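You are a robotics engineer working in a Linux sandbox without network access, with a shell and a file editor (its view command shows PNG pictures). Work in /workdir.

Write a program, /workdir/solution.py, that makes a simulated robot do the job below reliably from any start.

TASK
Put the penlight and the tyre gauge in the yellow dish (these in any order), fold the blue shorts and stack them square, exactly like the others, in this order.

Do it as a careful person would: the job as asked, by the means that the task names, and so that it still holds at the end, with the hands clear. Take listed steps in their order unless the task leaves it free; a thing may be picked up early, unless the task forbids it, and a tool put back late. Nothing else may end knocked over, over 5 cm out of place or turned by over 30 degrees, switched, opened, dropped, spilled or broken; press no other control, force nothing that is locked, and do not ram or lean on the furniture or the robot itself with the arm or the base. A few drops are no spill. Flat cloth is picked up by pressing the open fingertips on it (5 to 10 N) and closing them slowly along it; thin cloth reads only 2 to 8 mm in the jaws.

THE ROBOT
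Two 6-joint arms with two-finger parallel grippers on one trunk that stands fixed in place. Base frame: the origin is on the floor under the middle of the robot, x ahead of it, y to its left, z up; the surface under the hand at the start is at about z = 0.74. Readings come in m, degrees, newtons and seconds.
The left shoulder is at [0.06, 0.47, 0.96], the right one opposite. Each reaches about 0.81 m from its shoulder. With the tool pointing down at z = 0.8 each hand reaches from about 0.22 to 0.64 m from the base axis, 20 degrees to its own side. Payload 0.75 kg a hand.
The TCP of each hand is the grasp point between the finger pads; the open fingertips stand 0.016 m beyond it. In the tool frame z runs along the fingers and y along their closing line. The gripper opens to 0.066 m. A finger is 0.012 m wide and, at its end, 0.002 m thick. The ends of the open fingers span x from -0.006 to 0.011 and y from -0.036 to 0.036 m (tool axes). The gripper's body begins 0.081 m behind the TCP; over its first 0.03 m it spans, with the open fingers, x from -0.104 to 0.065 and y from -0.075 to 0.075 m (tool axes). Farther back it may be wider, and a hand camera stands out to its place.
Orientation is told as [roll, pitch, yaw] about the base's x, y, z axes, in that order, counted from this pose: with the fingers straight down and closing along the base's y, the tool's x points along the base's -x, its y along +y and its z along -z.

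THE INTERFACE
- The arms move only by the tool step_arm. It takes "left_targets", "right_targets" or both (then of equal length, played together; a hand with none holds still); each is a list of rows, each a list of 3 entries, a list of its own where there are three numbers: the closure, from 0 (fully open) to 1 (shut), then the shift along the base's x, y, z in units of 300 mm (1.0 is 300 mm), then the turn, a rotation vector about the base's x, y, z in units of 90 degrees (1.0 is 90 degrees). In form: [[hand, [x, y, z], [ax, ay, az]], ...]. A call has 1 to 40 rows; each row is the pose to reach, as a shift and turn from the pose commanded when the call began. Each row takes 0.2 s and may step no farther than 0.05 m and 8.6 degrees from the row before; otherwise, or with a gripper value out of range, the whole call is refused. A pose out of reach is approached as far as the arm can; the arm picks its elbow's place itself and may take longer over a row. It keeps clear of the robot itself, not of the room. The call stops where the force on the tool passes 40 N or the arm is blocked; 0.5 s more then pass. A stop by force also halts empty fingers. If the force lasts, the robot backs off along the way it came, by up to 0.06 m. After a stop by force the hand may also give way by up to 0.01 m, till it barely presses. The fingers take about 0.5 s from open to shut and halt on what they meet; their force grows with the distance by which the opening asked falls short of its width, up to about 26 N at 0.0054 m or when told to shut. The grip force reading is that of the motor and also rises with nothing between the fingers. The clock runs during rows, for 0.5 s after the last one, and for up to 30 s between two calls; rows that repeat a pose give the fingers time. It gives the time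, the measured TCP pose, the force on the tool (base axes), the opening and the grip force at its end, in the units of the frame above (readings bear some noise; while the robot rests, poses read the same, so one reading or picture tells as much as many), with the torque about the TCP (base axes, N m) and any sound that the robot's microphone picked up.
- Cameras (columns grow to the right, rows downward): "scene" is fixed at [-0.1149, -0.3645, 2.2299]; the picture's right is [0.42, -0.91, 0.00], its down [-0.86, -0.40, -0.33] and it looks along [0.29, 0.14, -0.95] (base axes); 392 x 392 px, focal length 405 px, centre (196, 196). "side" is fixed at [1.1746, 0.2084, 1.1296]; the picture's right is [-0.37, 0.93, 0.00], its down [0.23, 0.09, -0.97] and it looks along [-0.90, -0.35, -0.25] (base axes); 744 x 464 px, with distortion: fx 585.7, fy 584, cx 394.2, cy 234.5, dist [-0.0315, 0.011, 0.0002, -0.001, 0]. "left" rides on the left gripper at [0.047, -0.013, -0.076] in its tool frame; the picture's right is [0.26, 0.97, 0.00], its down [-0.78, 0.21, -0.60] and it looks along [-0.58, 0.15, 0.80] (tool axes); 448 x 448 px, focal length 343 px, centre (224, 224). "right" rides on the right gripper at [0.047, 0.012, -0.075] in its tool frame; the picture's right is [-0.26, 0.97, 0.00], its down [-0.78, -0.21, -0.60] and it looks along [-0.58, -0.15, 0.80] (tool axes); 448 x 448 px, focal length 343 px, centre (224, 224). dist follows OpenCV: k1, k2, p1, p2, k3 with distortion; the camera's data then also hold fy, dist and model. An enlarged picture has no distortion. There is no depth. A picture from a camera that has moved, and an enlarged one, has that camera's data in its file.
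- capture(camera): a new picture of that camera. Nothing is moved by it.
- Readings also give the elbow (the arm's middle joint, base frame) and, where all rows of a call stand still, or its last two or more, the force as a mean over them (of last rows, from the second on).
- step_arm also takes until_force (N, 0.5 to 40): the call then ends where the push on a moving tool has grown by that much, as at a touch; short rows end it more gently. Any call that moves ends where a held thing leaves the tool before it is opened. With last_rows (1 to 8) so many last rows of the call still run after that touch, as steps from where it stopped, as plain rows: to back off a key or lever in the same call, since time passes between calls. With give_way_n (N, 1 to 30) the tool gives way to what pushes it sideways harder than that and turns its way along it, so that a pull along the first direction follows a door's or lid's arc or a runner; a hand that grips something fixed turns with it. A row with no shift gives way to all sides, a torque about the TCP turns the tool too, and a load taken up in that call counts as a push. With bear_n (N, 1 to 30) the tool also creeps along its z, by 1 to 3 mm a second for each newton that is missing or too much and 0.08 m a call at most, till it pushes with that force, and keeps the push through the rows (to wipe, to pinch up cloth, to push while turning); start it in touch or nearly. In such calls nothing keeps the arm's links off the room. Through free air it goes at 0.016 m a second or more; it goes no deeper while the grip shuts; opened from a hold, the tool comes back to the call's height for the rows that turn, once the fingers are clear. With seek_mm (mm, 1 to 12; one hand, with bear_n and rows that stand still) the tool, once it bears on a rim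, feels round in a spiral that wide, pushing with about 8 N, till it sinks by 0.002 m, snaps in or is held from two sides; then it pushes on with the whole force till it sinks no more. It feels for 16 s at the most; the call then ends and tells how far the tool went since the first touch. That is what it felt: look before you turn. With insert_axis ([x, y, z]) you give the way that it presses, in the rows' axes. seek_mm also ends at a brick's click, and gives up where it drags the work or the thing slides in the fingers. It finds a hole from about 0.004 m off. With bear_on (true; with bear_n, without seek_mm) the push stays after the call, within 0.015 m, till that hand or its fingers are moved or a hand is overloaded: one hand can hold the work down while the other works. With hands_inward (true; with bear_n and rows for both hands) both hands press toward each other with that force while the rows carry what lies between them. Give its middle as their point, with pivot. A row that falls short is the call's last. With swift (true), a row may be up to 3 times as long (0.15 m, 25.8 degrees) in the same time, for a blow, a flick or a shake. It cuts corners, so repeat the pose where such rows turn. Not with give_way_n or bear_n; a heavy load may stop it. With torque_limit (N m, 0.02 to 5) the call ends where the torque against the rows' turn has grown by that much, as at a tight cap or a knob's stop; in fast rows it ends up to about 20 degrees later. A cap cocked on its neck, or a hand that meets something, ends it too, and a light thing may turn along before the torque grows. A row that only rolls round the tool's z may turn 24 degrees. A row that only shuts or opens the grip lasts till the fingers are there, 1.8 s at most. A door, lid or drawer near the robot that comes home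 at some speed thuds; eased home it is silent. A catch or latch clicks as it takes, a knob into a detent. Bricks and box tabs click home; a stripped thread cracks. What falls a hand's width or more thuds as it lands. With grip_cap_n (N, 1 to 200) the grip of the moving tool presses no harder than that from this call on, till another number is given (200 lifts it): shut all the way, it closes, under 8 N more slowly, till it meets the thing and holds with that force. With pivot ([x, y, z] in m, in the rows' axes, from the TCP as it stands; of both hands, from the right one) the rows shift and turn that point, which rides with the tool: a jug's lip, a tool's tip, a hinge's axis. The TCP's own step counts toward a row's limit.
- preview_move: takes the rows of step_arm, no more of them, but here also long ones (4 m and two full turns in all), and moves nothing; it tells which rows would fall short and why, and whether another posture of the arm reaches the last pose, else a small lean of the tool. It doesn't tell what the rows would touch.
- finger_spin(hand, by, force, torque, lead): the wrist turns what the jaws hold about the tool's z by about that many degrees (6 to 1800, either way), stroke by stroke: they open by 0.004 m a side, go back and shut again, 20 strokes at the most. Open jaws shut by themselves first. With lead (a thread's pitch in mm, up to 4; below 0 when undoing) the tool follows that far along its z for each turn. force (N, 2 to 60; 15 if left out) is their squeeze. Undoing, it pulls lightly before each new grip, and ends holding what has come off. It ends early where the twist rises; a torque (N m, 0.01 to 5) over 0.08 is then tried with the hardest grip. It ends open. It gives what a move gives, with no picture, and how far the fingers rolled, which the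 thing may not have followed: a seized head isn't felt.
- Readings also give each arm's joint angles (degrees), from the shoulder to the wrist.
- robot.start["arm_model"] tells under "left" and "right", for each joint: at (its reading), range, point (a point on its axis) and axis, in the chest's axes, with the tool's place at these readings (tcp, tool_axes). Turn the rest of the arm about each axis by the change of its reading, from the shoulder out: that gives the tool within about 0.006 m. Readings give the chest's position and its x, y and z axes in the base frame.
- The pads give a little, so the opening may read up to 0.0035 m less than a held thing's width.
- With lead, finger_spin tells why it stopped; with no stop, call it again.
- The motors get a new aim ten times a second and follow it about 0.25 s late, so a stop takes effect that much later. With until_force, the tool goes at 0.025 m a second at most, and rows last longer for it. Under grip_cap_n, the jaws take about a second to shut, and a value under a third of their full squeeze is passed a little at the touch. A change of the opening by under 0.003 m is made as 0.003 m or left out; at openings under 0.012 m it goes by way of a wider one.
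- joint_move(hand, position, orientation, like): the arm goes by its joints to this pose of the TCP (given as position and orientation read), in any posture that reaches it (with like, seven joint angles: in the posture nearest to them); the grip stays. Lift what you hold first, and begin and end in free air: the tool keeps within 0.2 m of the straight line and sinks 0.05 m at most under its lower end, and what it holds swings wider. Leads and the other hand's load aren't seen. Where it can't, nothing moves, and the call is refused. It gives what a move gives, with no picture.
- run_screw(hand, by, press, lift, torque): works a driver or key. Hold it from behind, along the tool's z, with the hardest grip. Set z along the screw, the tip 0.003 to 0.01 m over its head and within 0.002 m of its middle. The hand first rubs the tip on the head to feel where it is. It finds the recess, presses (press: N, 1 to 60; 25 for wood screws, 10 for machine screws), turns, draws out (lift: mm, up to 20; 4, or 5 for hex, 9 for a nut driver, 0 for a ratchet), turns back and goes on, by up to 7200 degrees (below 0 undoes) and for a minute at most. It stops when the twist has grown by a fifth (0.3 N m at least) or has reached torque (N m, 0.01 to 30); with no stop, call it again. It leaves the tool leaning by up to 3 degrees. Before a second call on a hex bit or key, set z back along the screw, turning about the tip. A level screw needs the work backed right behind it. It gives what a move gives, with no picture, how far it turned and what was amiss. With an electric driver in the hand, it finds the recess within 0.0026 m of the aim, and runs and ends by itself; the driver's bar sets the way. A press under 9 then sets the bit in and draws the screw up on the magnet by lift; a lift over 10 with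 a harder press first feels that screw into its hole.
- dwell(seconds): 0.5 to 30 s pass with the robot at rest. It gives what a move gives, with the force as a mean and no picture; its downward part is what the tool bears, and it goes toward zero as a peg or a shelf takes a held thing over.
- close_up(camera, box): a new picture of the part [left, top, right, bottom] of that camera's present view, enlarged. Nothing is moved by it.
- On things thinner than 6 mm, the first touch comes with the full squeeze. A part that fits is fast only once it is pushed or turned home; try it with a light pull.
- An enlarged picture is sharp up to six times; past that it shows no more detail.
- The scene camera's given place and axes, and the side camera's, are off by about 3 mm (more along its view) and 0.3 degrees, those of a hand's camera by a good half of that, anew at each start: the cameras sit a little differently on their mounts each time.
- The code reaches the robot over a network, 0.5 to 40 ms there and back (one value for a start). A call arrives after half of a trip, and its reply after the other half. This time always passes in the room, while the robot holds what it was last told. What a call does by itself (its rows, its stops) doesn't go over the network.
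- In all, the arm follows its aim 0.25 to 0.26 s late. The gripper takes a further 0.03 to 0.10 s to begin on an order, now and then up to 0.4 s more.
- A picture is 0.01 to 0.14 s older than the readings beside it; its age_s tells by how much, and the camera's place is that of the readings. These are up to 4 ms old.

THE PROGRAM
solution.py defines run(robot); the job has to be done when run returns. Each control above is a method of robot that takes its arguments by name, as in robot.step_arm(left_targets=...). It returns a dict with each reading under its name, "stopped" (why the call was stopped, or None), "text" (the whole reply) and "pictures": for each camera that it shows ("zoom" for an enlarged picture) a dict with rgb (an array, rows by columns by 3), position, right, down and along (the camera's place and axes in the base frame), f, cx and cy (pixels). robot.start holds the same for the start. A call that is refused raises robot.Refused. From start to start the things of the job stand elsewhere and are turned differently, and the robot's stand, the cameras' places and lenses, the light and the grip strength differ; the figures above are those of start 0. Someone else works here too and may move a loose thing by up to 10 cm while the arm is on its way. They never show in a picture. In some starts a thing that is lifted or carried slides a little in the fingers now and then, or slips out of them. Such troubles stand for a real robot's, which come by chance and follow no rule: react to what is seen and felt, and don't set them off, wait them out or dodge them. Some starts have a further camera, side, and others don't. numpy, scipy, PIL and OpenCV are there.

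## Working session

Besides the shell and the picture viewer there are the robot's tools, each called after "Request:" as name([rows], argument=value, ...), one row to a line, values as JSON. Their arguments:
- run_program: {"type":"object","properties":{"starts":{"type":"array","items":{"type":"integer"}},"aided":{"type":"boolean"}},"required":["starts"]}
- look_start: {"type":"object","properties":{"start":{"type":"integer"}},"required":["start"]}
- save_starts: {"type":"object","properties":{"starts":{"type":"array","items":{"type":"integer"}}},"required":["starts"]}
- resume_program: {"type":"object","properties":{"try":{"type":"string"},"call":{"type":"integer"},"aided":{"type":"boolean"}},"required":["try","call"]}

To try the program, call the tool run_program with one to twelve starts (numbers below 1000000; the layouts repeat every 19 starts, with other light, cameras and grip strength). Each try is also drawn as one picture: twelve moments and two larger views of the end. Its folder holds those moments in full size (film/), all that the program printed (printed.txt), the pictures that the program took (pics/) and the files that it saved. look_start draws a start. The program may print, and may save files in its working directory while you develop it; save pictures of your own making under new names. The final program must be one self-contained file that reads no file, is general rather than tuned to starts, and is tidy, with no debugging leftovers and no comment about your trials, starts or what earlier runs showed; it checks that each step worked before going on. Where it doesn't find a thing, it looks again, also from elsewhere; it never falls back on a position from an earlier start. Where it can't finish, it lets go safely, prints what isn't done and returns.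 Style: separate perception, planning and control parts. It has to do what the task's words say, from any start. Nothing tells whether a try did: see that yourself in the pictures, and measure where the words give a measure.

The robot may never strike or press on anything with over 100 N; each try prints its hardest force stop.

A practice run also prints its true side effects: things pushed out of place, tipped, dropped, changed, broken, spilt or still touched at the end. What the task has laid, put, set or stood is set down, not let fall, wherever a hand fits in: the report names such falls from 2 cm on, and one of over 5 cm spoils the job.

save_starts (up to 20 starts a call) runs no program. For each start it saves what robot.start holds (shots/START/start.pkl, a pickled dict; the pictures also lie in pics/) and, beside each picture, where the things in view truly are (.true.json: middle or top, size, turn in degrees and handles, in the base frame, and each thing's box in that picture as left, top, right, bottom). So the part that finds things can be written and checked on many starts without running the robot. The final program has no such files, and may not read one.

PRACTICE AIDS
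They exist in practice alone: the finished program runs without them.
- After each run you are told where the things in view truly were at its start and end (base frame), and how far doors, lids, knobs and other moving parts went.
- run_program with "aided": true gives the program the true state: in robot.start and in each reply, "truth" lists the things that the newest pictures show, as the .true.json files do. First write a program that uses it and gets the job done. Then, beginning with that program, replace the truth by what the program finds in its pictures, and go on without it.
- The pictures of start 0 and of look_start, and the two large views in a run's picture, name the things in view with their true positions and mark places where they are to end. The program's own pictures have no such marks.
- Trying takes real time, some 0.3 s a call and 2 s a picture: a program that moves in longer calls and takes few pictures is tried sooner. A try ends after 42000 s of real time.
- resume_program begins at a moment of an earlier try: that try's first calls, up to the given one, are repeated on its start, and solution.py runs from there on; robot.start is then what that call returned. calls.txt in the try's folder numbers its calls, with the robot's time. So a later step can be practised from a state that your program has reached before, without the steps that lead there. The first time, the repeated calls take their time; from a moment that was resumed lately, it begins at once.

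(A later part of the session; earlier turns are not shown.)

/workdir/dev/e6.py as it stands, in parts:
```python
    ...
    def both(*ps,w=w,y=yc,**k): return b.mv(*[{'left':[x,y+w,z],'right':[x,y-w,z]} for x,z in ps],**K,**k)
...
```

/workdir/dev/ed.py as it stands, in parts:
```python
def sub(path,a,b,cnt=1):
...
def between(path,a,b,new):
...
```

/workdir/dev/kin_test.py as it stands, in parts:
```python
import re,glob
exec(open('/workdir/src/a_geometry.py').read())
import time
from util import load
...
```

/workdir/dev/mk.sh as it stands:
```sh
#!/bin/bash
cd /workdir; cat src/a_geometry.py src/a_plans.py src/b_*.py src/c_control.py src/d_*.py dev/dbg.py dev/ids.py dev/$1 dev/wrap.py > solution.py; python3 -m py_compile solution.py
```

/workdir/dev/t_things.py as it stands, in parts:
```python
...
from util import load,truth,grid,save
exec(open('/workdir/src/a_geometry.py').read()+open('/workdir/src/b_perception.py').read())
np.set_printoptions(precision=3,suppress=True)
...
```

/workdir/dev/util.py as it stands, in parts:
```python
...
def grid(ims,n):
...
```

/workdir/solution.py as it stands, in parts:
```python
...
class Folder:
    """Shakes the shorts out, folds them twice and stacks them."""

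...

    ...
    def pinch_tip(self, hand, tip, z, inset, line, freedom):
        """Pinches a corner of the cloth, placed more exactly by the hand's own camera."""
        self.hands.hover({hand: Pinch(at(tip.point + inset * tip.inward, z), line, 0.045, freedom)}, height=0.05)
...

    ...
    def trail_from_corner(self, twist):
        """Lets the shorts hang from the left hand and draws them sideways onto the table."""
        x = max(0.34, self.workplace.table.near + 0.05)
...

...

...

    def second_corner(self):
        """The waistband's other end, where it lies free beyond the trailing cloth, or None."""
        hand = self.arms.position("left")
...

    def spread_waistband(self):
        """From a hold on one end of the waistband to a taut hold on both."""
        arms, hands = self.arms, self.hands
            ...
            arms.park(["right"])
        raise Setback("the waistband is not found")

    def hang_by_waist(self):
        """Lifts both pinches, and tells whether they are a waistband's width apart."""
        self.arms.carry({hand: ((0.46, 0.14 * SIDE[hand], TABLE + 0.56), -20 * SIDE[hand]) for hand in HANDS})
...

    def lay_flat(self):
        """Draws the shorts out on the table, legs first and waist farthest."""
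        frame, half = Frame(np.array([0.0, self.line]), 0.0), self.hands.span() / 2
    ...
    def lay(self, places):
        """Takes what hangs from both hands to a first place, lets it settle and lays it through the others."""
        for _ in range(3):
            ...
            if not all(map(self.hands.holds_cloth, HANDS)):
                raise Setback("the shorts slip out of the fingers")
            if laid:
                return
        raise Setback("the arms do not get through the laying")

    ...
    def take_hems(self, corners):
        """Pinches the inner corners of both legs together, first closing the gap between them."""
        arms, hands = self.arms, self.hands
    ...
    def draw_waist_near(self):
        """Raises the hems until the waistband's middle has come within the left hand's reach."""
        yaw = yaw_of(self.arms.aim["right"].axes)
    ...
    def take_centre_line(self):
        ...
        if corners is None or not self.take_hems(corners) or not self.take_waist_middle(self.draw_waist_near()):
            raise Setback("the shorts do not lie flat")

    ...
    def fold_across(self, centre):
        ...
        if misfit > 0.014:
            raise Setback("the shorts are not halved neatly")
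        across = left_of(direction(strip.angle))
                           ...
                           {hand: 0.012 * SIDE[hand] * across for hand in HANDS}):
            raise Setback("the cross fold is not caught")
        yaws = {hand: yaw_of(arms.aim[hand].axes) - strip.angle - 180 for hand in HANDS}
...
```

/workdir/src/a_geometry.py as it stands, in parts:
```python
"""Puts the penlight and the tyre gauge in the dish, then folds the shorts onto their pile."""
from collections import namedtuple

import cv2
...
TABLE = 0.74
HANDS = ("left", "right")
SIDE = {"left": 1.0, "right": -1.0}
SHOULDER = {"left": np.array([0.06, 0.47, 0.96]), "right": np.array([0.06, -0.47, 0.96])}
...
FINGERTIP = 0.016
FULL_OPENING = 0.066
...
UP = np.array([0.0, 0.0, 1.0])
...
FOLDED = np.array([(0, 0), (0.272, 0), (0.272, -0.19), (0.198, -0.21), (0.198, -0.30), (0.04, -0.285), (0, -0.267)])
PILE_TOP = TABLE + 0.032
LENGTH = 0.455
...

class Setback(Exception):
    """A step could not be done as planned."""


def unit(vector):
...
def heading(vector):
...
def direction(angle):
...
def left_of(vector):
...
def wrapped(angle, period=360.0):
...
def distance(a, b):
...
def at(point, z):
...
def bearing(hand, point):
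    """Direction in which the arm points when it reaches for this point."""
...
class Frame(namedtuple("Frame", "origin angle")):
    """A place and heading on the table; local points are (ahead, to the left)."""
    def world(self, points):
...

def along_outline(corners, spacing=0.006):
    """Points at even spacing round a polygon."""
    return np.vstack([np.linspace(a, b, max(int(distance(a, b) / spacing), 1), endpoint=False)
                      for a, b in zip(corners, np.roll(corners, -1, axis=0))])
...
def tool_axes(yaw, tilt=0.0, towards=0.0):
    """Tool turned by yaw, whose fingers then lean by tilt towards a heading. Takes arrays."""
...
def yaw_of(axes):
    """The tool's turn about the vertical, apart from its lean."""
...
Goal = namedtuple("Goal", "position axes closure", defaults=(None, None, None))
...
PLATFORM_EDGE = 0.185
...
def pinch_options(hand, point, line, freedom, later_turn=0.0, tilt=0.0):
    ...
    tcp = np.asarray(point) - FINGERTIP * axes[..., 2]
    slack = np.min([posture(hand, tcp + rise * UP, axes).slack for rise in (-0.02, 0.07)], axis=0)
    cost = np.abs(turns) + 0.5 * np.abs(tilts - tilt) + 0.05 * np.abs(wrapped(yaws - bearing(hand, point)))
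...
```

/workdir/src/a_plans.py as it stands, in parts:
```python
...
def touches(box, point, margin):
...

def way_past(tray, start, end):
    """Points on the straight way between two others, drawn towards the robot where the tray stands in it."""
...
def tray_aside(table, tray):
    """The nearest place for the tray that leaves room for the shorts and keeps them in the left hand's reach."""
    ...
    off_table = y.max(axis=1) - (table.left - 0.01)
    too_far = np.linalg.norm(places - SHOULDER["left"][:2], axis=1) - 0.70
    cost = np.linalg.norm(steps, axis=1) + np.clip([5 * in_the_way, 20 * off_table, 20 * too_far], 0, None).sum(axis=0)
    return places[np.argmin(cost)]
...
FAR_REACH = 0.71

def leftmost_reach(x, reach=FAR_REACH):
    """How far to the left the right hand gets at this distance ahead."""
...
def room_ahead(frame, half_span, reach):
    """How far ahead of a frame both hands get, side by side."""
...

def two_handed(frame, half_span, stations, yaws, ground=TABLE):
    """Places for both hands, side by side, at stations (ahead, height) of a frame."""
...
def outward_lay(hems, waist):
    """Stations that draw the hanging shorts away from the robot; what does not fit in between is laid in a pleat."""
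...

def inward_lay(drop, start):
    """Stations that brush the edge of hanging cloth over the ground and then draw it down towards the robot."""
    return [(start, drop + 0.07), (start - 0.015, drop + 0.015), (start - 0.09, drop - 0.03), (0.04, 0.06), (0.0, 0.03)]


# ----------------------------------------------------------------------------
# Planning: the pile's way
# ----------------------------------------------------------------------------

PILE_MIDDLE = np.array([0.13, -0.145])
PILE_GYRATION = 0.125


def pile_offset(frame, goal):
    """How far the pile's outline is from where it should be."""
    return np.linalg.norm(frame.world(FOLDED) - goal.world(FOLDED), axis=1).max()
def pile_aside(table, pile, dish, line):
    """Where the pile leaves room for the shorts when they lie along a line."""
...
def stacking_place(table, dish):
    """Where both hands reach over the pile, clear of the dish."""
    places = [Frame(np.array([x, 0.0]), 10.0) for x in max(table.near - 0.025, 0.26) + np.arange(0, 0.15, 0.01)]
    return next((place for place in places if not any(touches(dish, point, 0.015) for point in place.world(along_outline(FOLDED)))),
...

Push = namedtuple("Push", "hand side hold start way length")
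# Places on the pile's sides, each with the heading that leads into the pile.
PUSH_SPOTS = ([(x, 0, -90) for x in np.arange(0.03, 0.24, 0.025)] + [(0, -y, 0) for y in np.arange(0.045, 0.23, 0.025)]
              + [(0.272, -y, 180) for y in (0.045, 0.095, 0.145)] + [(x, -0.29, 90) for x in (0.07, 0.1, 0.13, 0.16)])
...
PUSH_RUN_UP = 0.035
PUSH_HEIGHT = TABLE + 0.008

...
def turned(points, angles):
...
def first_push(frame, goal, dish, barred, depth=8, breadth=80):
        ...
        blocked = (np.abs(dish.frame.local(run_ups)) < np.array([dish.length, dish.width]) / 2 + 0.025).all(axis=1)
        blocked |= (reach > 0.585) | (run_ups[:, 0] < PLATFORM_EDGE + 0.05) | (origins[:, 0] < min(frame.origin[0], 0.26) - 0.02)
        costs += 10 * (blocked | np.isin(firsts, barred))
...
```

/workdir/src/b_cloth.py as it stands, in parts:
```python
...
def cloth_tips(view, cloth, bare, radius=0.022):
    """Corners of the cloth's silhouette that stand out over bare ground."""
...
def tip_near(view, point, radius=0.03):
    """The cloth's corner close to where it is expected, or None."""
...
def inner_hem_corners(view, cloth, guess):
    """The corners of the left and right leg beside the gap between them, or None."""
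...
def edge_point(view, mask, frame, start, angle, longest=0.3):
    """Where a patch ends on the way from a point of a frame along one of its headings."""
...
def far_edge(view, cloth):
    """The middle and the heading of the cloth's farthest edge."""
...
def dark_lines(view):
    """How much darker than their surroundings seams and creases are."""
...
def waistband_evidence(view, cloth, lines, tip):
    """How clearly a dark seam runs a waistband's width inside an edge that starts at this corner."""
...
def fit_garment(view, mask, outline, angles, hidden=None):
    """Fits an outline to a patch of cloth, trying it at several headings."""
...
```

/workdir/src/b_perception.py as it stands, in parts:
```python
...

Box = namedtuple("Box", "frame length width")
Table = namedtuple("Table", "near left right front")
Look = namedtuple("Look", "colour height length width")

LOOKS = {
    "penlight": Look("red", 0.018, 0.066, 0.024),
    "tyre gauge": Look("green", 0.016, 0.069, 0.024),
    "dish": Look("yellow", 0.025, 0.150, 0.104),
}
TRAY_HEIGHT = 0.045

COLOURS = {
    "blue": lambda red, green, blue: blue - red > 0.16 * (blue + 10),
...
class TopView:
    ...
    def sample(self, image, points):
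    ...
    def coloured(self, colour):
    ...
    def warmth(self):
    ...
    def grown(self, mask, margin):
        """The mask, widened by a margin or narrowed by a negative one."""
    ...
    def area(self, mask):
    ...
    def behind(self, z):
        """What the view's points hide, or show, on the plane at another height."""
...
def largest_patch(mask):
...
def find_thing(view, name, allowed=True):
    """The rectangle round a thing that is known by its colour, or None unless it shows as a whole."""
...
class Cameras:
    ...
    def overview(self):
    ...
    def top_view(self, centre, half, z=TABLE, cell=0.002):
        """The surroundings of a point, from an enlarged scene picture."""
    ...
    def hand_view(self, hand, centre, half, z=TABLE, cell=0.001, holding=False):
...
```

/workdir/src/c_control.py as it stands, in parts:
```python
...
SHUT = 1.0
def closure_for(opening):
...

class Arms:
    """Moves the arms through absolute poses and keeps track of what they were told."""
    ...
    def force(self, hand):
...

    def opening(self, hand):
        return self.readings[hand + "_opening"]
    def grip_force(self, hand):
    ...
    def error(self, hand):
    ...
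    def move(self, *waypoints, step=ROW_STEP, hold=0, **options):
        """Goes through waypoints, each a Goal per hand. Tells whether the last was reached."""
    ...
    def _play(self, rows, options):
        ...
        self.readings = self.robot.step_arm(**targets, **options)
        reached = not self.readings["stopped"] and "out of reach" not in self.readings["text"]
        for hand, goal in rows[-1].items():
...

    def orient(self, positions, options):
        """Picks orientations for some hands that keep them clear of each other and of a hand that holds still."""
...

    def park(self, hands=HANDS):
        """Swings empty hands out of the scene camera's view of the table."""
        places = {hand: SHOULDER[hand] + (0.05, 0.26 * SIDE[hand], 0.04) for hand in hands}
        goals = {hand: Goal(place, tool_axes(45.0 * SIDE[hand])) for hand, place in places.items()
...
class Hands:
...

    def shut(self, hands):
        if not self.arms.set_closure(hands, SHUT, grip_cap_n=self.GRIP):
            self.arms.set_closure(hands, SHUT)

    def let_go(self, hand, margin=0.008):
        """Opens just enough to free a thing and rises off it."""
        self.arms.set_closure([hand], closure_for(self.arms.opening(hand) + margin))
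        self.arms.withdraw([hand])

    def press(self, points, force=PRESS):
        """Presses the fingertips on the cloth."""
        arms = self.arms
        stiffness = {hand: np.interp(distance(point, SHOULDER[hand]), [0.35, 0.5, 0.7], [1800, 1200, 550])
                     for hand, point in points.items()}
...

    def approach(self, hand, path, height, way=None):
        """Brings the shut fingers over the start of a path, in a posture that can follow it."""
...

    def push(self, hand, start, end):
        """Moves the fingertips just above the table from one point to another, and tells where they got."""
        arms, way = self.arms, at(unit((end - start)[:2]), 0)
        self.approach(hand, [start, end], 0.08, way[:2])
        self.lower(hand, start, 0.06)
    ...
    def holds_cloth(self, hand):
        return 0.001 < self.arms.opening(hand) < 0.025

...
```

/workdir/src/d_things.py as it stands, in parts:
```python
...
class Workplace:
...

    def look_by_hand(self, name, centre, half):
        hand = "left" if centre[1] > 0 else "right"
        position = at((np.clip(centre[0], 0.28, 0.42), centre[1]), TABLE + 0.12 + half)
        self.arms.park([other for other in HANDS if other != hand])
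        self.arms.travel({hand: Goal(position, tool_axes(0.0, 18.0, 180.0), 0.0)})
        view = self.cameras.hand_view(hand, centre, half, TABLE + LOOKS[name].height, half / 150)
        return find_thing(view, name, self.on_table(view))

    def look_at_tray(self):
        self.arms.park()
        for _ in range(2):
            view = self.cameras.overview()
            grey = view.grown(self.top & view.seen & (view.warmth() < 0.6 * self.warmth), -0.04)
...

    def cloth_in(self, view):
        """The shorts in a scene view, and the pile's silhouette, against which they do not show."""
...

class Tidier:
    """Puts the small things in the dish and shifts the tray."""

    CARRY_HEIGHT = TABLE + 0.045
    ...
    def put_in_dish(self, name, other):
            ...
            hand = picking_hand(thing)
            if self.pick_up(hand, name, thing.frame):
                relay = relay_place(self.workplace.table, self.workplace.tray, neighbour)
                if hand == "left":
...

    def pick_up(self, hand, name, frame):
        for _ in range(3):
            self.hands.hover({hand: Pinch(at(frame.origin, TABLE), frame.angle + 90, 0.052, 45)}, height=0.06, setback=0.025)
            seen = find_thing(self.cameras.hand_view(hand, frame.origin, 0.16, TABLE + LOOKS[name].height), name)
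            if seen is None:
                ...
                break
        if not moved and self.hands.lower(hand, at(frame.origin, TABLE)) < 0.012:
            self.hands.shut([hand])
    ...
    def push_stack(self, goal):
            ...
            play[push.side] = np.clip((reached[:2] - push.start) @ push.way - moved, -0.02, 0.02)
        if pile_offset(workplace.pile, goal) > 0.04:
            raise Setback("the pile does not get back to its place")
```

```bash
cd /workdir && cp -r src old/src_025 && mv src/b_cloth.py src/b_qcloth.py && python3 - <<'E'
exec(open('/workdir/dev/ed.py').read())
# ---------- geometry
sub('a_geometry.py','from collections import namedtuple\n','import re\nfrom collections import namedtuple\n')
between('a_geometry.py','PILE_TOP = ','\n\nclass Setback','''PILE_MIDDLE = np.array([0.13, -0.145])
PILE_TOP = TABLE + 0.032
LENGTH = 0.455
# Shorts halved lengthwise, from the waist end of the fold.
HALVED = np.array([(0, 0), (0.465, 0), (0.47, 0.275), (0.36, 0.28), (0.16, 0.245), (0.05, 0.19), (0, 0.185)])
''')
sub('a_geometry.py','''

def along_outline''','''

Box = namedtuple("Box", "frame length width")


def frame_between(points):
    """The frame midway between a left and a right point, headed across the line that joins them."""
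    left, right = (points[hand][:2] for hand in HANDS)
    return Frame((left + right) / 2, heading(left - right) - 90)


def along_outline''')
sub('a_geometry.py','for rise in (-0.02, 0.07)','for rise in (-0.035, 0.07)')
sub('b_perception.py','Box = namedtuple("Box", "frame length width")\n','')
# ---------- plans
sub('a_plans.py','PILE_MIDDLE = np.array([0.13, -0.145])\n','')
sub('a_plans.py','axis=1) - 0.70\n','axis=1) - 0.725\n')
sub('a_plans.py','''def inward_lay(drop, start):''','''def cross_fold(widths):
    """How far from the waist the fold runs, and its slant, such that the legs' ends come out as wide as the pile's."""
    slant = np.clip(min((0.305 - width) / (2 * (along - 0.27)) for along, width in widths.items()), 0, 0.085)
    return 0.268 - 0.06 * slant, slant


def inward_lay(drop, start):''')
sub('a_plans.py','''    return [(start, drop + 0.07), (start - 0.015, drop + 0.015), (start - 0.09, drop - 0.03), (0.04, 0.06), (0.0, 0.03)]''',
'''    return [(start, drop + 0.07), (start - 0.015, drop + 0.015), (start - 0.09, drop - 0.03), (0.04, 0.06), (0.0, 0.03)]


def doubled_lay(start):
    """Like an inward lay, for shorts that hang from their cross fold: the shorter legs get a brushing of their own."""
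    stations = inward_lay(0.265, start)
    touch = min(start - 0.115, 0.27)
    return stations[:3] + [(touch, 0.2), (touch - 0.085, 0.17)] + stations[3:]''')
sub('a_plans.py','''    places = [Frame(np.array([x, 0.0]), 10.0)''','''    places = [Frame(np.array([x, -0.025]), 12.0)''')
sub('a_plans.py','''

Push = namedtuple(''','''

# The rectangle that the folded shorts have to fill, in the pile's frame.
STACK = Box(Frame(np.array([0.136, -0.153]), 0.0), 0.278, 0.314)


def overhang(points):
    """How far points in the pile's frame stand out beyond it."""
    return (np.abs(points - STACK.frame.origin) - (STACK.length / 2, STACK.width / 2)).max(axis=(-1, -2), initial=0.0)


def plan_squaring(points):
    """The short drag, in the pile's frame, that best draws in what stands out from the shorts on top."""
    arms, steps = (grid.reshape(-1, 2) for grid in np.broadcast_arrays(
        np.mgrid[-0.07:0.071:0.035, -0.07:0.071:0.035].reshape(2, -1, 1).T,
        np.mgrid[-0.04:0.041:0.004, -0.04:0.041:0.004].reshape(2, 1, -1).T))
    turns = np.degrees((arms[:, 0] * steps[:, 1] - arms[:, 1] * steps[:, 0]) / (PILE_GYRATION ** 2 + (arms ** 2).sum(axis=1)))
    holds = PILE_MIDDLE + arms
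    moved = (holds + steps)[:, None] + turned(points - holds[:, None], turns[:, None])
    cost = np.maximum(overhang(moved), 0.003) + 0.4 * np.linalg.norm(steps, axis=1) + 0.0012 * np.abs(turns)
    best = np.argmin(cost + 0.005 * np.linalg.norm(arms, axis=1))
    return [holds[best], holds[best] + steps[best]]


Push = namedtuple(''')
sub('a_plans.py','PUSH_HEIGHT = TABLE + 0.008','PUSH_HEIGHT = TABLE + 0.016')
sub('a_plans.py','(run_ups[:, 0] < PLATFORM_EDGE + 0.05) | (origins[:, 0] < min(frame.origin[0], 0.26) - 0.02)',
 '(run_ups[:, 0] - 0.03 * ways[:, 0] < PLATFORM_EDGE + 0.06)\n        blocked |= origins[:, 0] < min(frame.origin[0], 0.26) - 0.02')
sub('a_plans.py','''def way_past(''','''def raking(point):
    """The path that rakes a thing out from under the robot's platform."""
    return at(point - (0.03, 0), TABLE + 0.006), at((0.265, point[1]), TABLE + 0.006)


def way_past(''')
# ---------- cloth perception
s=open('/workdir/src/b_qcloth.py').read()
s+='''

def measure_strip(view, cloth):
    """The frame of the halved shorts, from the waist end of their fold, and how well they match their outline."""
    frame, misfit = fit_garment(view, cloth, HALVED, (-90,))
    first, last = (edge_point(view, cloth, frame, (along, 0.12), -90) for along in (0.04, 0.23))
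    frame = Frame(first, heading(last - first))
    waist = frame.local(edge_point(view, cloth, frame, (0.06, 0.09), 180))[0]
    return Frame(frame.world((waist, 0)), frame.angle), misfit


def strip_edge(view, cloth, strip, along, side):
    """How far from the strip's fold its outer edge (side 1) or its inner edge (side -1) lies."""
    return strip.local(edge_point(view, cloth, strip, (along, 0.13), 90 * side))[1]


def measure_pack(view, cloth, hidden, angle):
    """The rectangle round the twice folded shorts, and how well they match their outline."""
    frame, misfit = fit_garment(view, cloth, FOLDED, (angle,), hidden)
    local = frame.local(view.points[view.grown(view.grown(cloth, -0.004), 0.004)])
    low, high = local.min(axis=0), local.max(axis=0)
    return Box(Frame(frame.world((low + high) / 2), frame.angle), *(high - low)), misfit


def waist_corners(view, cloth):
    """The cloth's corners, the one that looks most like an end of the waistband first."""
    lines = dark_lines(view)
    return sorted(cloth_tips(view, cloth, view.seen),
                  key=lambda tip: -waistband_evidence(view, cloth, lines, tip) - 0.25 * min(tip.sharpness, 0.68))
'''
open('/workdir/src/b_qcloth.py','w').write(s)
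# ---------- control
sub('c_control.py','''    def opening(self, hand):''','''    def torque(self, hand):
        return np.array(self.readings[hand + "_wrist_torque"])

    def opening(self, hand):''')
between('c_control.py','        reached = not self.readings["stopped"]','    def orient(','''        shortfall = re.search(r"\\(row (\\d+):[^)]*short by ([\\d.]+) m", self.readings["text"])
        reached = not self.readings["stopped"] and "out of reach" not in self.readings["text"]
        for hand, goal in rows[-1].items():
            if reached:
                self.aim[hand] = goal
            elif shortfall and not self.readings["stopped"] and float(shortfall[2]) < 0.012:
                self.aim[hand] = rows[int(shortfall[1]) - 1][hand]
            else:
                self.aim[hand] = Goal(self.position(hand), self.axes(hand), goal.closure)
        return reached

''')
sub('c_control.py','''    def park(self, hands=HANDS):
        """Swings empty hands out of the scene camera's view of the table."""
        places = {hand: SHOULDER[hand] + (0.05, 0.26 * SIDE[hand], 0.04) for hand in hands}''',
'''    def park(self, hands=HANDS):
        """Swings hands out of the scene camera's view of the table, unless they are shut on something."""
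        places = {hand: SHOULDER[hand] + (0.05, 0.26 * SIDE[hand], 0.04) for hand in hands if self.aim[hand].closure < 0.95}''')
between('c_control.py','    def shut(self, hands):','    def let_go(','''    def shut(self, hands):
        """Shuts the fingers, and once more from a little wider where the grip stays weak."""
        arms = self.arms
        for again in range(3):
            if again:
                arms.move({hand: Goal(closure=closure_for(arms.opening(hand) + 0.004)) for hand in hands})
            if not arms.set_closure(hands, SHUT, grip_cap_n=self.GRIP):
                arms.set_closure(hands, SHUT)
            hands = [hand for hand in hands if arms.opening(hand) > 0.001 and arms.grip_force(hand) < 15]
            if not hands:
                break

''')
between('c_control.py','    def press(self, points','    def approach(','''    def press(self, points, force=PRESS, level=False):
        """Presses the fingertips on the cloth; if asked, so that both of them bear."""
        arms = self.arms
        aim = {hand: self.tool_place(hand, point) - arms.error(hand) * [0.7, 0.7, 0] - 0.7 * force / stiffness(hand, point) * UP
               for hand, point in points.items()}
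        arms.move({hand: Goal(at(aim[hand], arms.aim[hand].position[2])) for hand in aim},
                  {hand: Goal(aim[hand] + 0.018 * UP) for hand in aim}, {hand: Goal(aim[hand]) for hand in aim}, step=0.02)
        self._bear(points, force)
        if level:
            for angle in (4.0, 2.0, 1.0):
                self._roll_level(points, angle)
            self._bear(points, force)

    def _bear(self, points, force):
        arms = self.arms
        for _ in range(5):
            lacks = {hand: force - arms.force(hand)[2] for hand in points if arms.force(hand)[2] < force - 1.5}
            gaps = {hand: max(self.fingertips(hand)[2] - points[hand][2], 0) * (lack > force - 3) for hand, lack in lacks.items()}
            if not lacks or not arms.shift({hand: -min(gaps[hand] + (lack + 1) / stiffness(hand, points[hand]), 0.015) * UP
                                            for hand, lack in lacks.items()}):
                break

    def _roll_level(self, points, angle):
        """Lifts the fingers, rolls them the way the wrist's torque shows, and presses again."""
        arms, goals, lifts = self.arms, {}, {}
        for hand, point in points.items():
            aim = arms.aim[hand]
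            hinge = np.cross(unit(at(aim.axes[:, 1], 0)), UP)
            torque = arms.torque(hand) - FINGERTIP * np.cross(arms.axes(hand)[:, 2], arms.force(hand))
            axes = Rotation.from_rotvec(np.radians(angle) * np.sign(torque @ hinge) * hinge).as_matrix() @ aim.axes
            miss = at(point - self.fingertips(hand), 0)
            goals[hand] = Goal(aim.position + FINGERTIP * (aim.axes - axes)[:, 2] + 0.6 * miss, axes)
            lifts[hand] = (max(arms.error(hand)[2], 0) + 0.03) * UP
        raised = {hand: goal._replace(position=goal.position + lifts[hand]) for hand, goal in goals.items()}
        arms.move({hand: Goal(arms.aim[hand].position + lifts[hand]) for hand in goals}, raised, raised, goals, step=0.025)

    def pinch(self, points, least=0.001, deeper=None, lift=0.025, level=True):
        """Gathers cloth under the hovering fingers and lifts it; tells whether each hand holds at least this thickness.

        With a step for each hand that leads deeper into the cloth, a thin hold is put back and tried again there.
        """
        arms, thin = self.arms, dict(points)
        closures = {hand: arms.aim[hand].closure for hand in points}
        for again in range(3 if deeper else 1):
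            if again:
                self.put_back(thin, closures)
                thin = {hand: point + at(deeper[hand], 0) for hand, point in thin.items()}
            self.press(thin, self.PRESS + 2 * again, level and not again)
            self.shut(thin)
            arms.move({hand: Goal(arms.position(hand) + lift * UP) for hand in thin}, step=0.02)
            thin = {hand: point for hand, point in thin.items() if not least < arms.opening(hand) < 0.025}
            if not thin:
                break
        return not thin

    def put_back(self, points, closures):
        """Sets pinched cloth down where it was, and smooths it by opening the fingers on it."""
        self.press(points, 6.0)
        self.arms.move({hand: Goal(closure=closures[hand]) for hand in points})
        self.arms.move({hand: Goal(self.tool_place(hand, point) + 0.05 * UP) for hand, point in points.items()})

''')
sub('c_control.py','''class Arms:''','''def stiffness(hand, point):
    """Newtons for each metre that the hand is told to go beyond what it touches."""
    return np.interp(distance(point, SHOULDER[hand]), [0.35, 0.5, 0.7], [1800, 1200, 550])


class Arms:''')
sub('c_control.py','''    def push(self, hand, start, end):''','''    def push(self, hand, start, end, tips_first=True):''')
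sub('c_control.py','0.08, way[:2])','0.08, way[:2] if tips_first else None)')
sub('c_control.py','''        return 0.001 < self.arms.opening(hand) < 0.025''','''        return self.arms.aim[hand].closure > 0.94 and 0.001 < self.arms.opening(hand) < 0.025''')
# ---------- things
between('d_things.py','    def look_by_hand(','    def look_at_tray(','''    def look_by_hand(self, name, centre, half):
        view = self.view_by_hand(centre, half, TABLE + LOOKS[name].height)
        return find_thing(view, name, self.on_table(view))

    def view_by_hand(self, centre, half, z):
        hand = "left" if centre[1] > 0 else "right"
        position = at((np.clip(centre[0], 0.28, 0.42), centre[1]), TABLE + 0.12 + half)
        self.arms.park([other for other in HANDS if other != hand])
        self.arms.travel({hand: Goal(position, tool_axes(0.0, 18.0, 180.0), 0.0)})
        return self.cameras.hand_view(hand, centre, half, z, half / 150)

''')
between('d_things.py','    def cloth_in(self, view):','\n\nclass Tidier','''    def ground(self, point):
        return PILE_TOP if self.pile_view.sample(self.pile_mask, point) else TABLE

    def beside_pile(self, view):
        """What shows of the shorts in a scene view; against the pile they do not."""
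        pile = self.pile_view.sample(self.pile_view.grown(self.pile_mask, 0.004), view.behind(self.pile_view.z))
        return view.coloured("blue") & ~pile

    def look_at_shorts(self, centre, half=0.33, z=TABLE + 0.01, cell=0.002):
        self.arms.park()
        view = self.cameras.top_view(centre, half, z, cell)
        cloth = largest_patch(self.beside_pile(view) & view.grown(self.on_table(view), 0.01))
        if view.area(cloth) < 0.01:
            raise Setback("the shorts are not where they should be")
        return view, cloth

    def find_shorts(self):
        """The middle of the shorts, wherever they lie on the table."""
        self.arms.park()
        for _ in range(2):
            view = self.cameras.overview()
            cloth = largest_patch(view.grown(self.beside_pile(view) & self.top, -0.01))
            if view.area(cloth) > 0.004:
                return view.points[cloth].mean(axis=0)
        raise Setback("the shorts are not to be seen")
''')
sub('d_things.py','''            if self.pick_up(hand, name, thing.frame):
''','''            if thing.frame.origin[0] < PLATFORM_EDGE + 0.055:
                self.hands.push(hand, *raking(thing.frame.origin), tips_first=False)
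            elif self.pick_up(hand, name, thing.frame):
''')
sub('d_things.py','''    def pick_up(self, hand, name, frame):
        for _ in range(3):
            self.hands.hover({hand: Pinch(at(frame.origin, TABLE),''','''    def pick_up(self, hand, name, frame):
        ground = self.workplace.ground(frame.origin)
        for _ in range(3):
            self.hands.hover({hand: Pinch(at(frame.origin, ground),''')
sub('d_things.py','0.16, TABLE + LOOKS[name].height), name)','0.16, ground + LOOKS[name].height), name)')
sub('d_things.py','self.hands.lower(hand, at(frame.origin, TABLE)) < 0.012','self.hands.lower(hand, at(frame.origin, ground)) < 0.012')
sub('d_things.py','''        if pile_offset(workplace.pile, goal) > 0.04:''','''        if distance(workplace.pile.world(PILE_MIDDLE), goal.world(PILE_MIDDLE)) > 0.035 or abs(workplace.pile.angle - goal.angle) > 20:''')
E
cat > src/d_tshorts.py <<'E'


# ----------------------------------------------------------------------------
# The job: the shorts
# ----------------------------------------------------------------------------

class Folder:
    """Shakes the shorts out, folds them twice and stacks them."""

    def __init__(self, workplace, line):
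        self.workplace = workplace
        self.arms, self.hands, self.cameras = workplace.arms, workplace.hands, workplace.cameras
        self.near, self.front = workplace.table.near, workplace.table.front
        self.line = line
        self.last_let_go = None

    # Shaking out

    def pinch_tip(self, hand, tip, z, inset, line, freedom):
        """Pinches a corner of the cloth, placed more exactly by the hand's own camera."""
        self.hands.hover({hand: Pinch(at(tip.point + inset * tip.inward, z), line, 0.045, freedom)}, height=0.05)
        seen = tip_near(self.cameras.hand_view(hand, tip.point, 0.07, z + 0.005), tip.point)
        if seen and self.hands.pinch({hand: at(seen.point + inset * tip.inward, z)}, level=False):
            return True
        self.hands.release([hand])
        return False

    def take_corner(self):
        """Takes one end of the waistband in the left hand."""
        for attempt in range(5):
            centre = self.workplace.find_shorts()
            if touches(self.workplace.tray, centre, 0.0):
                self.take_corner_from_tray(by_hand=attempt % 2)
            else:
                self.take_corner_from_table(centre)
            if self.hands.holds_cloth("left"):
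                return
        raise Setback("no corner of the shorts is caught")

    def take_corner_from_tray(self, by_hand):
        tray = self.workplace.look_at_tray()
        view = self.cameras.top_view(tray.frame.origin, 0.2, TABLE + 0.012, 0.0012)
        wall = tray.frame.world([(-0.1, tray.width / 2), (0, tray.width / 2)])
        if by_hand or not view.sample(view.framed, wall).all():
            view = self.workplace.view_by_hand(wall.mean(axis=0), 0.15, TABLE + 0.012)
        cloth = largest_patch(view.coloured("blue"))
        tips = cloth_tips(view, cloth, view.seen, 0.014)
        if tips:
            tip = max(tips, key=lambda tip: tray.frame.local(tip.point) @ (-0.35, 1))
            tip = tip._replace(inward=unit(tray.frame.world((0.02, 0.01)) - tip.point))
            self.pinch_tip("left", tip, TABLE + 0.007, 0.026, tray.frame.angle + 90, 10)

    def take_corner_from_table(self, centre):
        """Tries the likeliest corner that has not just failed; the right hand brings one that the left cannot reach."""
        for tip in waist_corners(*self.workplace.look_at_shorts(centre, 0.4, cell=0.0015)):
            hand = next((hand for hand in HANDS if distance(tip.point, SHOULDER[hand]) < FAR_REACH), None)
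            if hand and tip.point[0] > self.near + 0.015 and tip.point[0] > 0.24 and not (
                    self.last_let_go is not None and distance(tip.point, self.last_let_go) < 0.07):
                caught = self.pinch_tip(hand, tip, TABLE + 0.004, 0.017, heading(tip.inward) - 35, 40)
                if caught and hand == "right":
                    self.put_down()
                self.last_let_go = None if caught else tip.point
                return

    def trail_from_corner(self, twist):
        """Lets the shorts hang from the left hand and draws them sideways onto the table."""
        x = max(0.34, self.near + 0.05)
        start, end = -leftmost_reach(x, 0.63), leftmost_reach(x + 0.13, 0.685) + 0.08
        self.arms.carry(reaching("left", (x, start, TABLE + 0.63), 85, twist), hold=3)
        self.arms.carry(reaching("left", (x, start + 0.02, TABLE + 0.53), 60, twist),
                        reaching("left", (x + 0.01, end, TABLE + 0.285), 0, twist))

    def second_corner(self):
        """The waistband's other end, where it lies free beyond the trailing cloth, or None."""
        hand = self.arms.position("left")
        view = self.cameras.top_view(hand[:2] + (0.08, -0.08), 0.18, TABLE + 0.01, 0.0015)
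        tips = [tip for tip in cloth_tips(view, view.coloured("blue"), view.warmth() > 0.4 * self.workplace.warmth)
                if 0.285 < np.linalg.norm(at(tip.point, view.z) - hand) < 0.345 and tip.point[0] > hand[0] + 0.04
                and distance(tip.point, SHOULDER["right"]) < 0.73]
        return max(tips, key=lambda tip: tip.sharpness, default=None)

    def raise_clear(self, hand):
        """Lifts the cloth straight up from where the hand holds it, and on till it hangs free."""
        arms = self.arms
        start = arms.position(hand)
        arms.carry({hand: (at(start, max(start[2], TABLE + 0.36)), yaw_of(arms.aim[hand].axes))})
        self.hands.tighten([hand])
        arms.carry(reaching(hand, (0.5, (0.25 if hand == "left" else -0.1), TABLE + 0.65), 60))

    def spread_waistband(self):
        """From a hold on one end of the waistband to a taut hold on both."""
        arms, hands = self.arms, self.hands
        self.raise_clear("left")
        for twist in (15, 60, -40, -100, 15, 35):
            if not hands.holds_cloth("left"):
                break
            self.trail_from_corner(twist)
            tip = self.second_corner()
            if tip and self.pinch_tip("right", tip, TABLE + 0.004, 0.017, heading(tip.inward) - 35, 40):
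                if self.hang_by_waist():
                    return
                arms.set_closure(["right"], closure_for(0.045))
            arms.park(["right"])
        raise Setback("the waistband is not found")

    def hang_by_waist(self):
        """Lifts both pinches, and tells whether they are a waistband's width apart."""
        self.arms.carry({hand: ((0.46, 0.14 * SIDE[hand], TABLE + 0.56), -20 * SIDE[hand]) for hand in HANDS})
        span = self.hands.stretch(0.38)
        return 0.29 < span < 0.37 and all(map(self.hands.holds_cloth, HANDS))

    def lay_flat(self):
        """Draws the shorts out on the table, legs first and waist farthest."""
        frame, half = Frame(np.array([0.0, self.line]), 0.0), self.hands.span() / 2
        stations = outward_lay(max(self.near + 0.025, 0.24), room_ahead(frame, half, FAR_REACH + 0.01))
        self.lay(two_handed(frame, half, stations, {"left": -20, "right": 20}))
        self.hands.release(HANDS)

    def lay(self, places):
        """Takes what hangs from both hands to a first place, lets it settle and lays it through the others."""
        for _ in range(3):
            laid = self.arms.carry(places[0], hold=4) and self.arms.carry(*places[1:], step=0.035)
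            if not all(map(self.hands.holds_cloth, HANDS)):
                raise Setback("the shorts slip out of the fingers")
            if laid:
                return
        raise Setback("the arms do not get through the laying")

    # Folding lengthwise

    def take_hems(self):
        """Pinches the inner corners of both legs together, first closing the gap between them."""
        arms, hands = self.arms, self.hands
        view, cloth = self.workplace.look_at_shorts((self.front + 0.2, self.line), z=TABLE + 0.005)
        corners = inner_hem_corners(view, cloth, Frame(np.array([self.front + 0.05, self.line]), 180.0))
        if corners is None:
            raise Setback("the shorts do not lie flat")
        for _ in range(6):
            middle = corners.mean(axis=0)
            skew = np.clip(np.degrees(np.arctan2(corners[0, 0] - corners[1, 0], 0.06)), -30, 30)
            hands.hover({"right": Pinch(at(middle + (0.018, 0), TABLE + 0.004), 90 + skew, FULL_OPENING, 10)}, 90, height=0.06)
            view = self.cameras.hand_view("right", middle, 0.1, TABLE + 0.005)
            seen = inner_hem_corners(view, view.coloured("blue"), Frame(middle, 180.0))
            corners = corners if seen is None else seen
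            if distance(corners.mean(axis=0), middle) > 0.025:
                continue
            gap = corners[1, 1] - corners[0, 1]
            point = {"right": at(corners.mean(axis=0) + (0.018, 0), TABLE + 0.004)}
            if gap > 0.022:
                hands.press(point, level=True)
                arms.set_closure(["right"], closure_for(max(FULL_OPENING + 0.008 - gap, 0.025)))
                arms.settle({"right": hands.tool_place("right", point["right"]) + 0.04 * UP}, 0.02)
                corners = corners.mean(axis=0) + [(0, -0.004), (0, 0.004)]
            elif hands.pinch(point, 0.003, lift=0.04):
                return
            else:
                hands.put_back(point, {"right": closure_for(0.05)})
        raise Setback("the legs' ends are not caught")

    def draw_waist_near(self):
        """Raises the hems until the waistband's middle has come within the left hand's reach."""
        yaw = yaw_of(self.arms.aim["right"].axes)
        for height in (0.17, 0.22, 0.27):
            self.arms.carry({"right": ((0.24, self.line + 0.02, TABLE + height), yaw)}, step=0.03)
            waist = far_edge(*self.workplace.look_at_shorts((0.5, self.line), 0.3, TABLE + 0.005))
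            if distance(waist.origin, SHOULDER["left"]) < FAR_REACH - 0.01:
                break
        if abs(waist.angle) > 25 or not self.hands.holds_cloth("right"):
            raise Setback("only one leg is held")
        return waist

    def take_waist_middle(self, waist):
        point = at(waist.world((-0.03, 0)), TABLE + 0.004)
        self.hands.hover({"left": Pinch(point, waist.angle + 90, 0.045, 20)}, 90, height=0.06)
        if not self.hands.pinch({"left": point}, 0.0038, {"left": -0.01 * direction(waist.angle)}):
            raise Setback("the waistband's middle is not caught")

    def halve(self):
        """Lifts the flat shorts by their centre line and lays them down doubled, across the table."""
        arms, hands = self.arms, self.hands
        self.take_hems()
        self.take_waist_middle(self.draw_waist_near())
        yaws = {hand: wrapped(yaw_of(arms.aim[hand].axes) + 90) for hand in HANDS}
        lay = Frame(np.array([max(self.near + 0.035, 0.275), 0.0]), 0.0)
        arms.carry(*(two_handed(Frame(np.array([x, self.line]), angle), half, [(0, height)], yaws)[0]
                     for x, angle, half, height in ((0.41, -70, 0.16, 0.27), (0.44, -35, 0.18, 0.33), (0.5, 0, 0.19, 0.37))))
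        half = hands.stretch(0.45) / 2
        self.lay(two_handed(lay, half, inward_lay(0.285, min(0.455, room_ahead(lay, half, 0.745))), yaws))
        hands.release(HANDS)

    # Folding across

    def take_cross_fold(self):
        """Pinches all layers of the halved shorts at both ends of the second fold."""
        view, cloth = self.workplace.look_at_shorts((self.front + 0.13, 0.0))
        strip, misfit = measure_strip(view, cloth)
        if misfit > 0.014:
            raise Setback("the shorts are not halved neatly")
        along, slant = cross_fold({along: strip_edge(view, cloth, strip, along, 1) for along in (0.36, 0.4, 0.44)})
        points = {}
        for hand, inset in (("left", 0.026), ("right", 0.043)):
            across = strip_edge(view, cloth, strip, along, -SIDE[hand]) + SIDE[hand] * inset
            points[hand] = at(strip.world((along + slant * (across - 0.135), across)), TABLE + 0.007)
        line = frame_between(points).angle
        self.hands.hover({hand: Pinch(points[hand], line, 0.056, 60) for hand in HANDS}, -90, height=0.05)
        if not self.hands.pinch(points, 0.004, {hand: -0.012 * SIDE[hand] * left_of(direction(line)) for hand in HANDS}, 0.07):
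            raise Setback("the cross fold is not caught")

    def held_line(self):
        """The frame between the hands, half their distance, and their yaws in that frame."""
        frame = frame_between({hand: self.hands.fingertips(hand) for hand in HANDS})
        return frame, self.hands.span() / 2, {hand: yaw_of(self.arms.aim[hand].axes) - frame.angle for hand in HANDS}

    def fold_across(self):
        """Lifts the halved shorts by the cross fold, lays them down and slides them aside; the left hand keeps its hold."""
        arms, hands = self.arms, self.hands
        self.take_cross_fold()
        held, half, yaws = self.held_line()
        arms.carry(*(two_handed(Frame(held.origin + (ahead, 0), angle), half, [(0, height)], yaws)[0]
                     for ahead, angle, height in ((0, 90, 0.2), (0.015, 75, 0.31), (0.045, 45, 0.33), (0.09, 0, 0.34))))
        half = hands.stretch(0.26) / 2
        lay = Frame(np.array([self.front + 0.04, 0.02]), 0.0)
        self.lay(two_handed(lay, half, doubled_lay(min(0.435, room_ahead(lay, half, 0.745))), yaws))
        aside = Frame(np.array([max(self.near + 0.05, 0.265), 0.31 - half]), 5.0)
        arms.carry(*two_handed(aside, half, [(0, 0.03)], yaws), step=0.03)
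        hold = hands.fingertips("right")
        hands.release(["right"])
        return self.check_pack(aside, hold)

    def check_pack(self, aside, hold):
        """The rectangle round the folded shorts, and where the right hand can take them again."""
        view, cloth = self.workplace.look_at_shorts(aside.world((0.1, 0)), 0.26, TABLE + 0.015, 0.0015)
        arm = (view.warmth() < 0.4 * self.workplace.warmth) & ~view.coloured("blue") & self.workplace.on_table(view)
        pack, misfit = measure_pack(view, cloth, view.grown(view.grown(arm, -0.004), 0.006), aside.angle)
        if misfit > 0.014 or not (0.25 < pack.length < 0.315 and 0.275 < pack.width < 0.34):
            raise Setback("the shorts are not folded neatly")
        edge = edge_point(view, cloth, pack.frame, pack.frame.local(hold) + (0.03, 0), 180)
        return pack, edge + 0.016 * direction(pack.frame.angle)

    # Stacking

    def lay_on_pile(self, pack, hold):
        arms, hands, pile = self.arms, self.hands, self.workplace.pile
        ahead, point = direction(pack.frame.angle), at(hold, TABLE + 0.008)
        left = hands.fingertips("left")
        hands.hover({"right": Pinch(point, pack.frame.angle, 0.056, 35)}, height=0.05)
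        if not hands.pinch({"right": point}, 0.0042, {"right": 0.005 * ahead}):
            raise Setback("the folded shorts are not caught")
        lay = frame_between({hand: pile.world(STACK.frame.world(pack.frame.local(place)))
                             for hand, place in (("left", left), ("right", hold + 0.01 * ahead))})
        held, half, yaws = self.held_line()
        arms.carry(*two_handed(held, half, [(0.02, 0.1), (0.05, 0.25), (0.05, 0.34)], yaws))
        arms.carry(*two_handed(lay, half, [(0.2, 0.37)], yaws))
        half = hands.stretch(0.26) / 2
        places = two_handed(lay, half, doubled_lay(min(0.39, room_ahead(lay, half, 0.745))), yaws, PILE_TOP)
        self.lay(places)
        arms.settle({hand: place[0] for hand, place in places[-1].items()}, 0.005)
        hands.release(HANDS)

    def look_at_overhang(self):
        """The points of the stacked shorts that show beside the pile, in its frame."""
        self.arms.park()
        pile = self.workplace.pile
        view = self.cameras.top_view(pile.world(PILE_MIDDLE), 0.27, PILE_TOP + 0.012, 0.0015)
        beside = view.grown(view.grown(self.workplace.beside_pile(view), -0.002), 0.002)
        return pile.local(view.points[beside & ~ndimage.binary_erosion(beside)])

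    def square_up(self):
        """Drags the stacked shorts a little with a fingertip until nothing stands out."""
        pile, points = self.workplace.pile, self.look_at_overhang()
        for _ in range(3):
            if not 0.011 < overhang(points) < 0.05:
                break
            self.hands.drag("right", [at(pile.world(point), PILE_TOP + 0.012) for point in plan_squaring(points[::3])])
            points = self.look_at_overhang()
        if overhang(points) > 0.02:
            raise Setback("the shorts do not lie square on the pile")

    # Starting over

    def gather(self):
        """Leaves the cloth in one hand at most, and tells which."""
        arms, hands = self.arms, self.hands
        holding = [hand for hand in HANDS if hands.holds_cloth(hand)]
        for hand in HANDS:
            if hand not in holding[:1] and distance(arms.aim[hand].position, SHOULDER[hand]) > 0.28:
                hands.release([hand])
        arms.park()
        return holding[0] if holding else None

    def take_off_pile(self):
        """Moves the shorts from the pile's top, or from near it, to the left, and keeps hold of them."""
        if self.gather() == "right":
            self.put_down()
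        if not self.hands.holds_cloth("left"):
            try:
                point = at(self.workplace.find_shorts(), TABLE + 0.006)
            except Setback:
                point = at(self.workplace.pile.world((0.09, -0.07)), PILE_TOP + 0.008)
            self.hands.hover({"left": Pinch(point, 0.0, 0.045, 90)}, height=0.08)
            if not self.hands.pinch({"left": point}, level=False):
                raise Setback("the shorts do not come off the pile")
        self.raise_clear("left")
        self.arms.carry(*(reaching("left", (self.front + 0.13, y, TABLE + height), lean)
                          for y, height, lean in ((0.22, 0.6, 60), (0.3, 0.05, 0))))

    def put_down(self):
        """Trails what is held across the middle of the table and lets go of it there."""
        hand = self.gather()
        if hand:
            x = max(0.37, self.near + 0.11)
            reach = leftmost_reach(x, 0.65)
            start, end = (-reach, 0.33) if hand == "left" else (self.line - 0.12, reach + 0.03)
            self.raise_clear(hand)
            self.arms.carry(reaching(hand, (x, start, TABLE + 0.62), 80), hold=3)
            self.arms.carry(reaching(hand, (x, start + 0.04, TABLE + 0.46), 50), reaching(hand, (x, end, TABLE + 0.05), 0))
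            self.last_let_go = self.hands.fingertips(hand)
            self.hands.release([hand])
E
python3 - <<'E'
exec(open('/workdir/dev/ed.py').read())
sub('a_plans.py','''def two_handed(''','''def reaching(hand, position, lean, twist=0.0):
    """A place for one hand, whose fingers lean the way the arm points."""
    return {hand: (position, bearing(hand, position) + twist, (lean, bearing(hand, position)))}


def two_handed(''')
E
cat > src/e_job.py <<'E'


# ----------------------------------------------------------------------------
# The job as a whole
# ----------------------------------------------------------------------------

class Job:
    """Does the steps in their order, and leaves the pile and the tray where they were."""

    FOLDING_TRIES = 3

    def __init__(self, robot):
        self.failures = (Setback, robot.Refused)
        self.workplace = Workplace(robot)
        self.tidier = Tidier(self.workplace)
        self.tray_home = self.workplace.look_at_tray().frame
        self.pile_home = self.workplace.look_at_pile()
        self.folder = None
        self.pile_fetched = False
        self.stacked = False

    def steps(self):
        return [
            ("the penlight is not in the dish", lambda: self.tidier.put_in_dish("penlight", "tyre gauge")),
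            ("the tyre gauge is not in the dish", lambda: self.tidier.put_in_dish("tyre gauge", "penlight")),
            ("the shorts are not folded and stacked", self.fold_and_stack),
            ("the pile is not back in its place", self.return_pile),
            ("the tray is not back in its place", lambda: self.tidier.slide_tray(self.tray_home.origin)),
            ("the dish does not hold both things at the end", self.check_dish),
        ]

    def attempt(self, step):
        """Does a step, and gives the reason if it fails."""
        try:
            step()
        except self.failures as failure:
            return str(failure)
        return None

    def fold_and_stack(self):
        workplace = self.workplace
        self.tidier.slide_tray(tray_aside(workplace.table, workplace.look_at_tray()))
        dish = workplace.look_for("dish")
        self.folder = Folder(workplace, folding_line(dish))
        aside = pile_aside(workplace.table, workplace.look_at_pile(), dish, self.folder.line)
        self.tidier.slide_pile(aside, 0.03)
        for _ in range(self.FOLDING_TRIES):
            reason = self.attempt(lambda: self.fold_once(stacking_place(workplace.table, dish)))
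            if reason is None:
                return
            if self.pile_fetched:
                self.folder.take_off_pile()
                self.tidier.slide_pile(aside, 0.03)
                self.pile_fetched = False
            self.folder.put_down()
        raise Setback(reason)

    def fold_once(self, stacking_frame):
        folder = self.folder
        folder.take_corner()
        folder.spread_waistband()
        folder.lay_flat()
        folder.halve()
        pack, hold = folder.fold_across()
        self.pile_fetched = True
        self.tidier.slide_pile(stacking_frame, 0.02)
        folder.lay_on_pile(pack, hold)
        folder.square_up()
        self.stacked = True

    def return_pile(self):
        self.workplace.look_at_pile()
        if self.stacked:
            self.tidier.push_stack(self.pile_home)
        else:
            self.tidier.slide_pile(self.pile_home, 0.025)

    def check_dish(self):
        self.tidier.put_in_dish("penlight", "tyre gauge")
        self.tidier.put_in_dish("tyre gauge", "penlight")

    def clear_hands(self):
        """Sets down whatever is still held, and takes the hands away."""
        arms, hands = self.workplace.arms, self.workplace.hands
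        for hand in HANDS:
            if arms.aim[hand].closure > 0.94:
                if arms.opening(hand) > 0.001:
                    point = hands.fingertips(hand)
                    arms.shift({hand: (self.workplace.ground(point) + 0.02 - point[2]) * UP}, step=0.03)
                hands.let_go(hand, 0.02)
        arms.park()


def run(robot):
    try:
        job = Job(robot)
    except (Setback, robot.Refused) as failure:
        print(f"Nothing is done: {failure}.")
        return
    for shortcoming, step in job.steps():
        reason = job.attempt(step)
        job.attempt(job.clear_hands)
        if reason:
            print(f"Not done: {shortcoming} ({reason}).")
E
python3 - <<'E'
exec(open('/workdir/dev/ed.py').read())
sub('a_plans.py','''def leftmost_reach(''','''def folding_line(dish):
    """How far to the left the shorts' centre line lies while they are spread out."""
    return float(np.clip(dish.frame.origin[1] + 0.40, -0.03, 0.05))


def leftmost_reach(''')
E
grep -n "cloth_in\|hems_from_above" src/*.py
```

```text
(no output)
```

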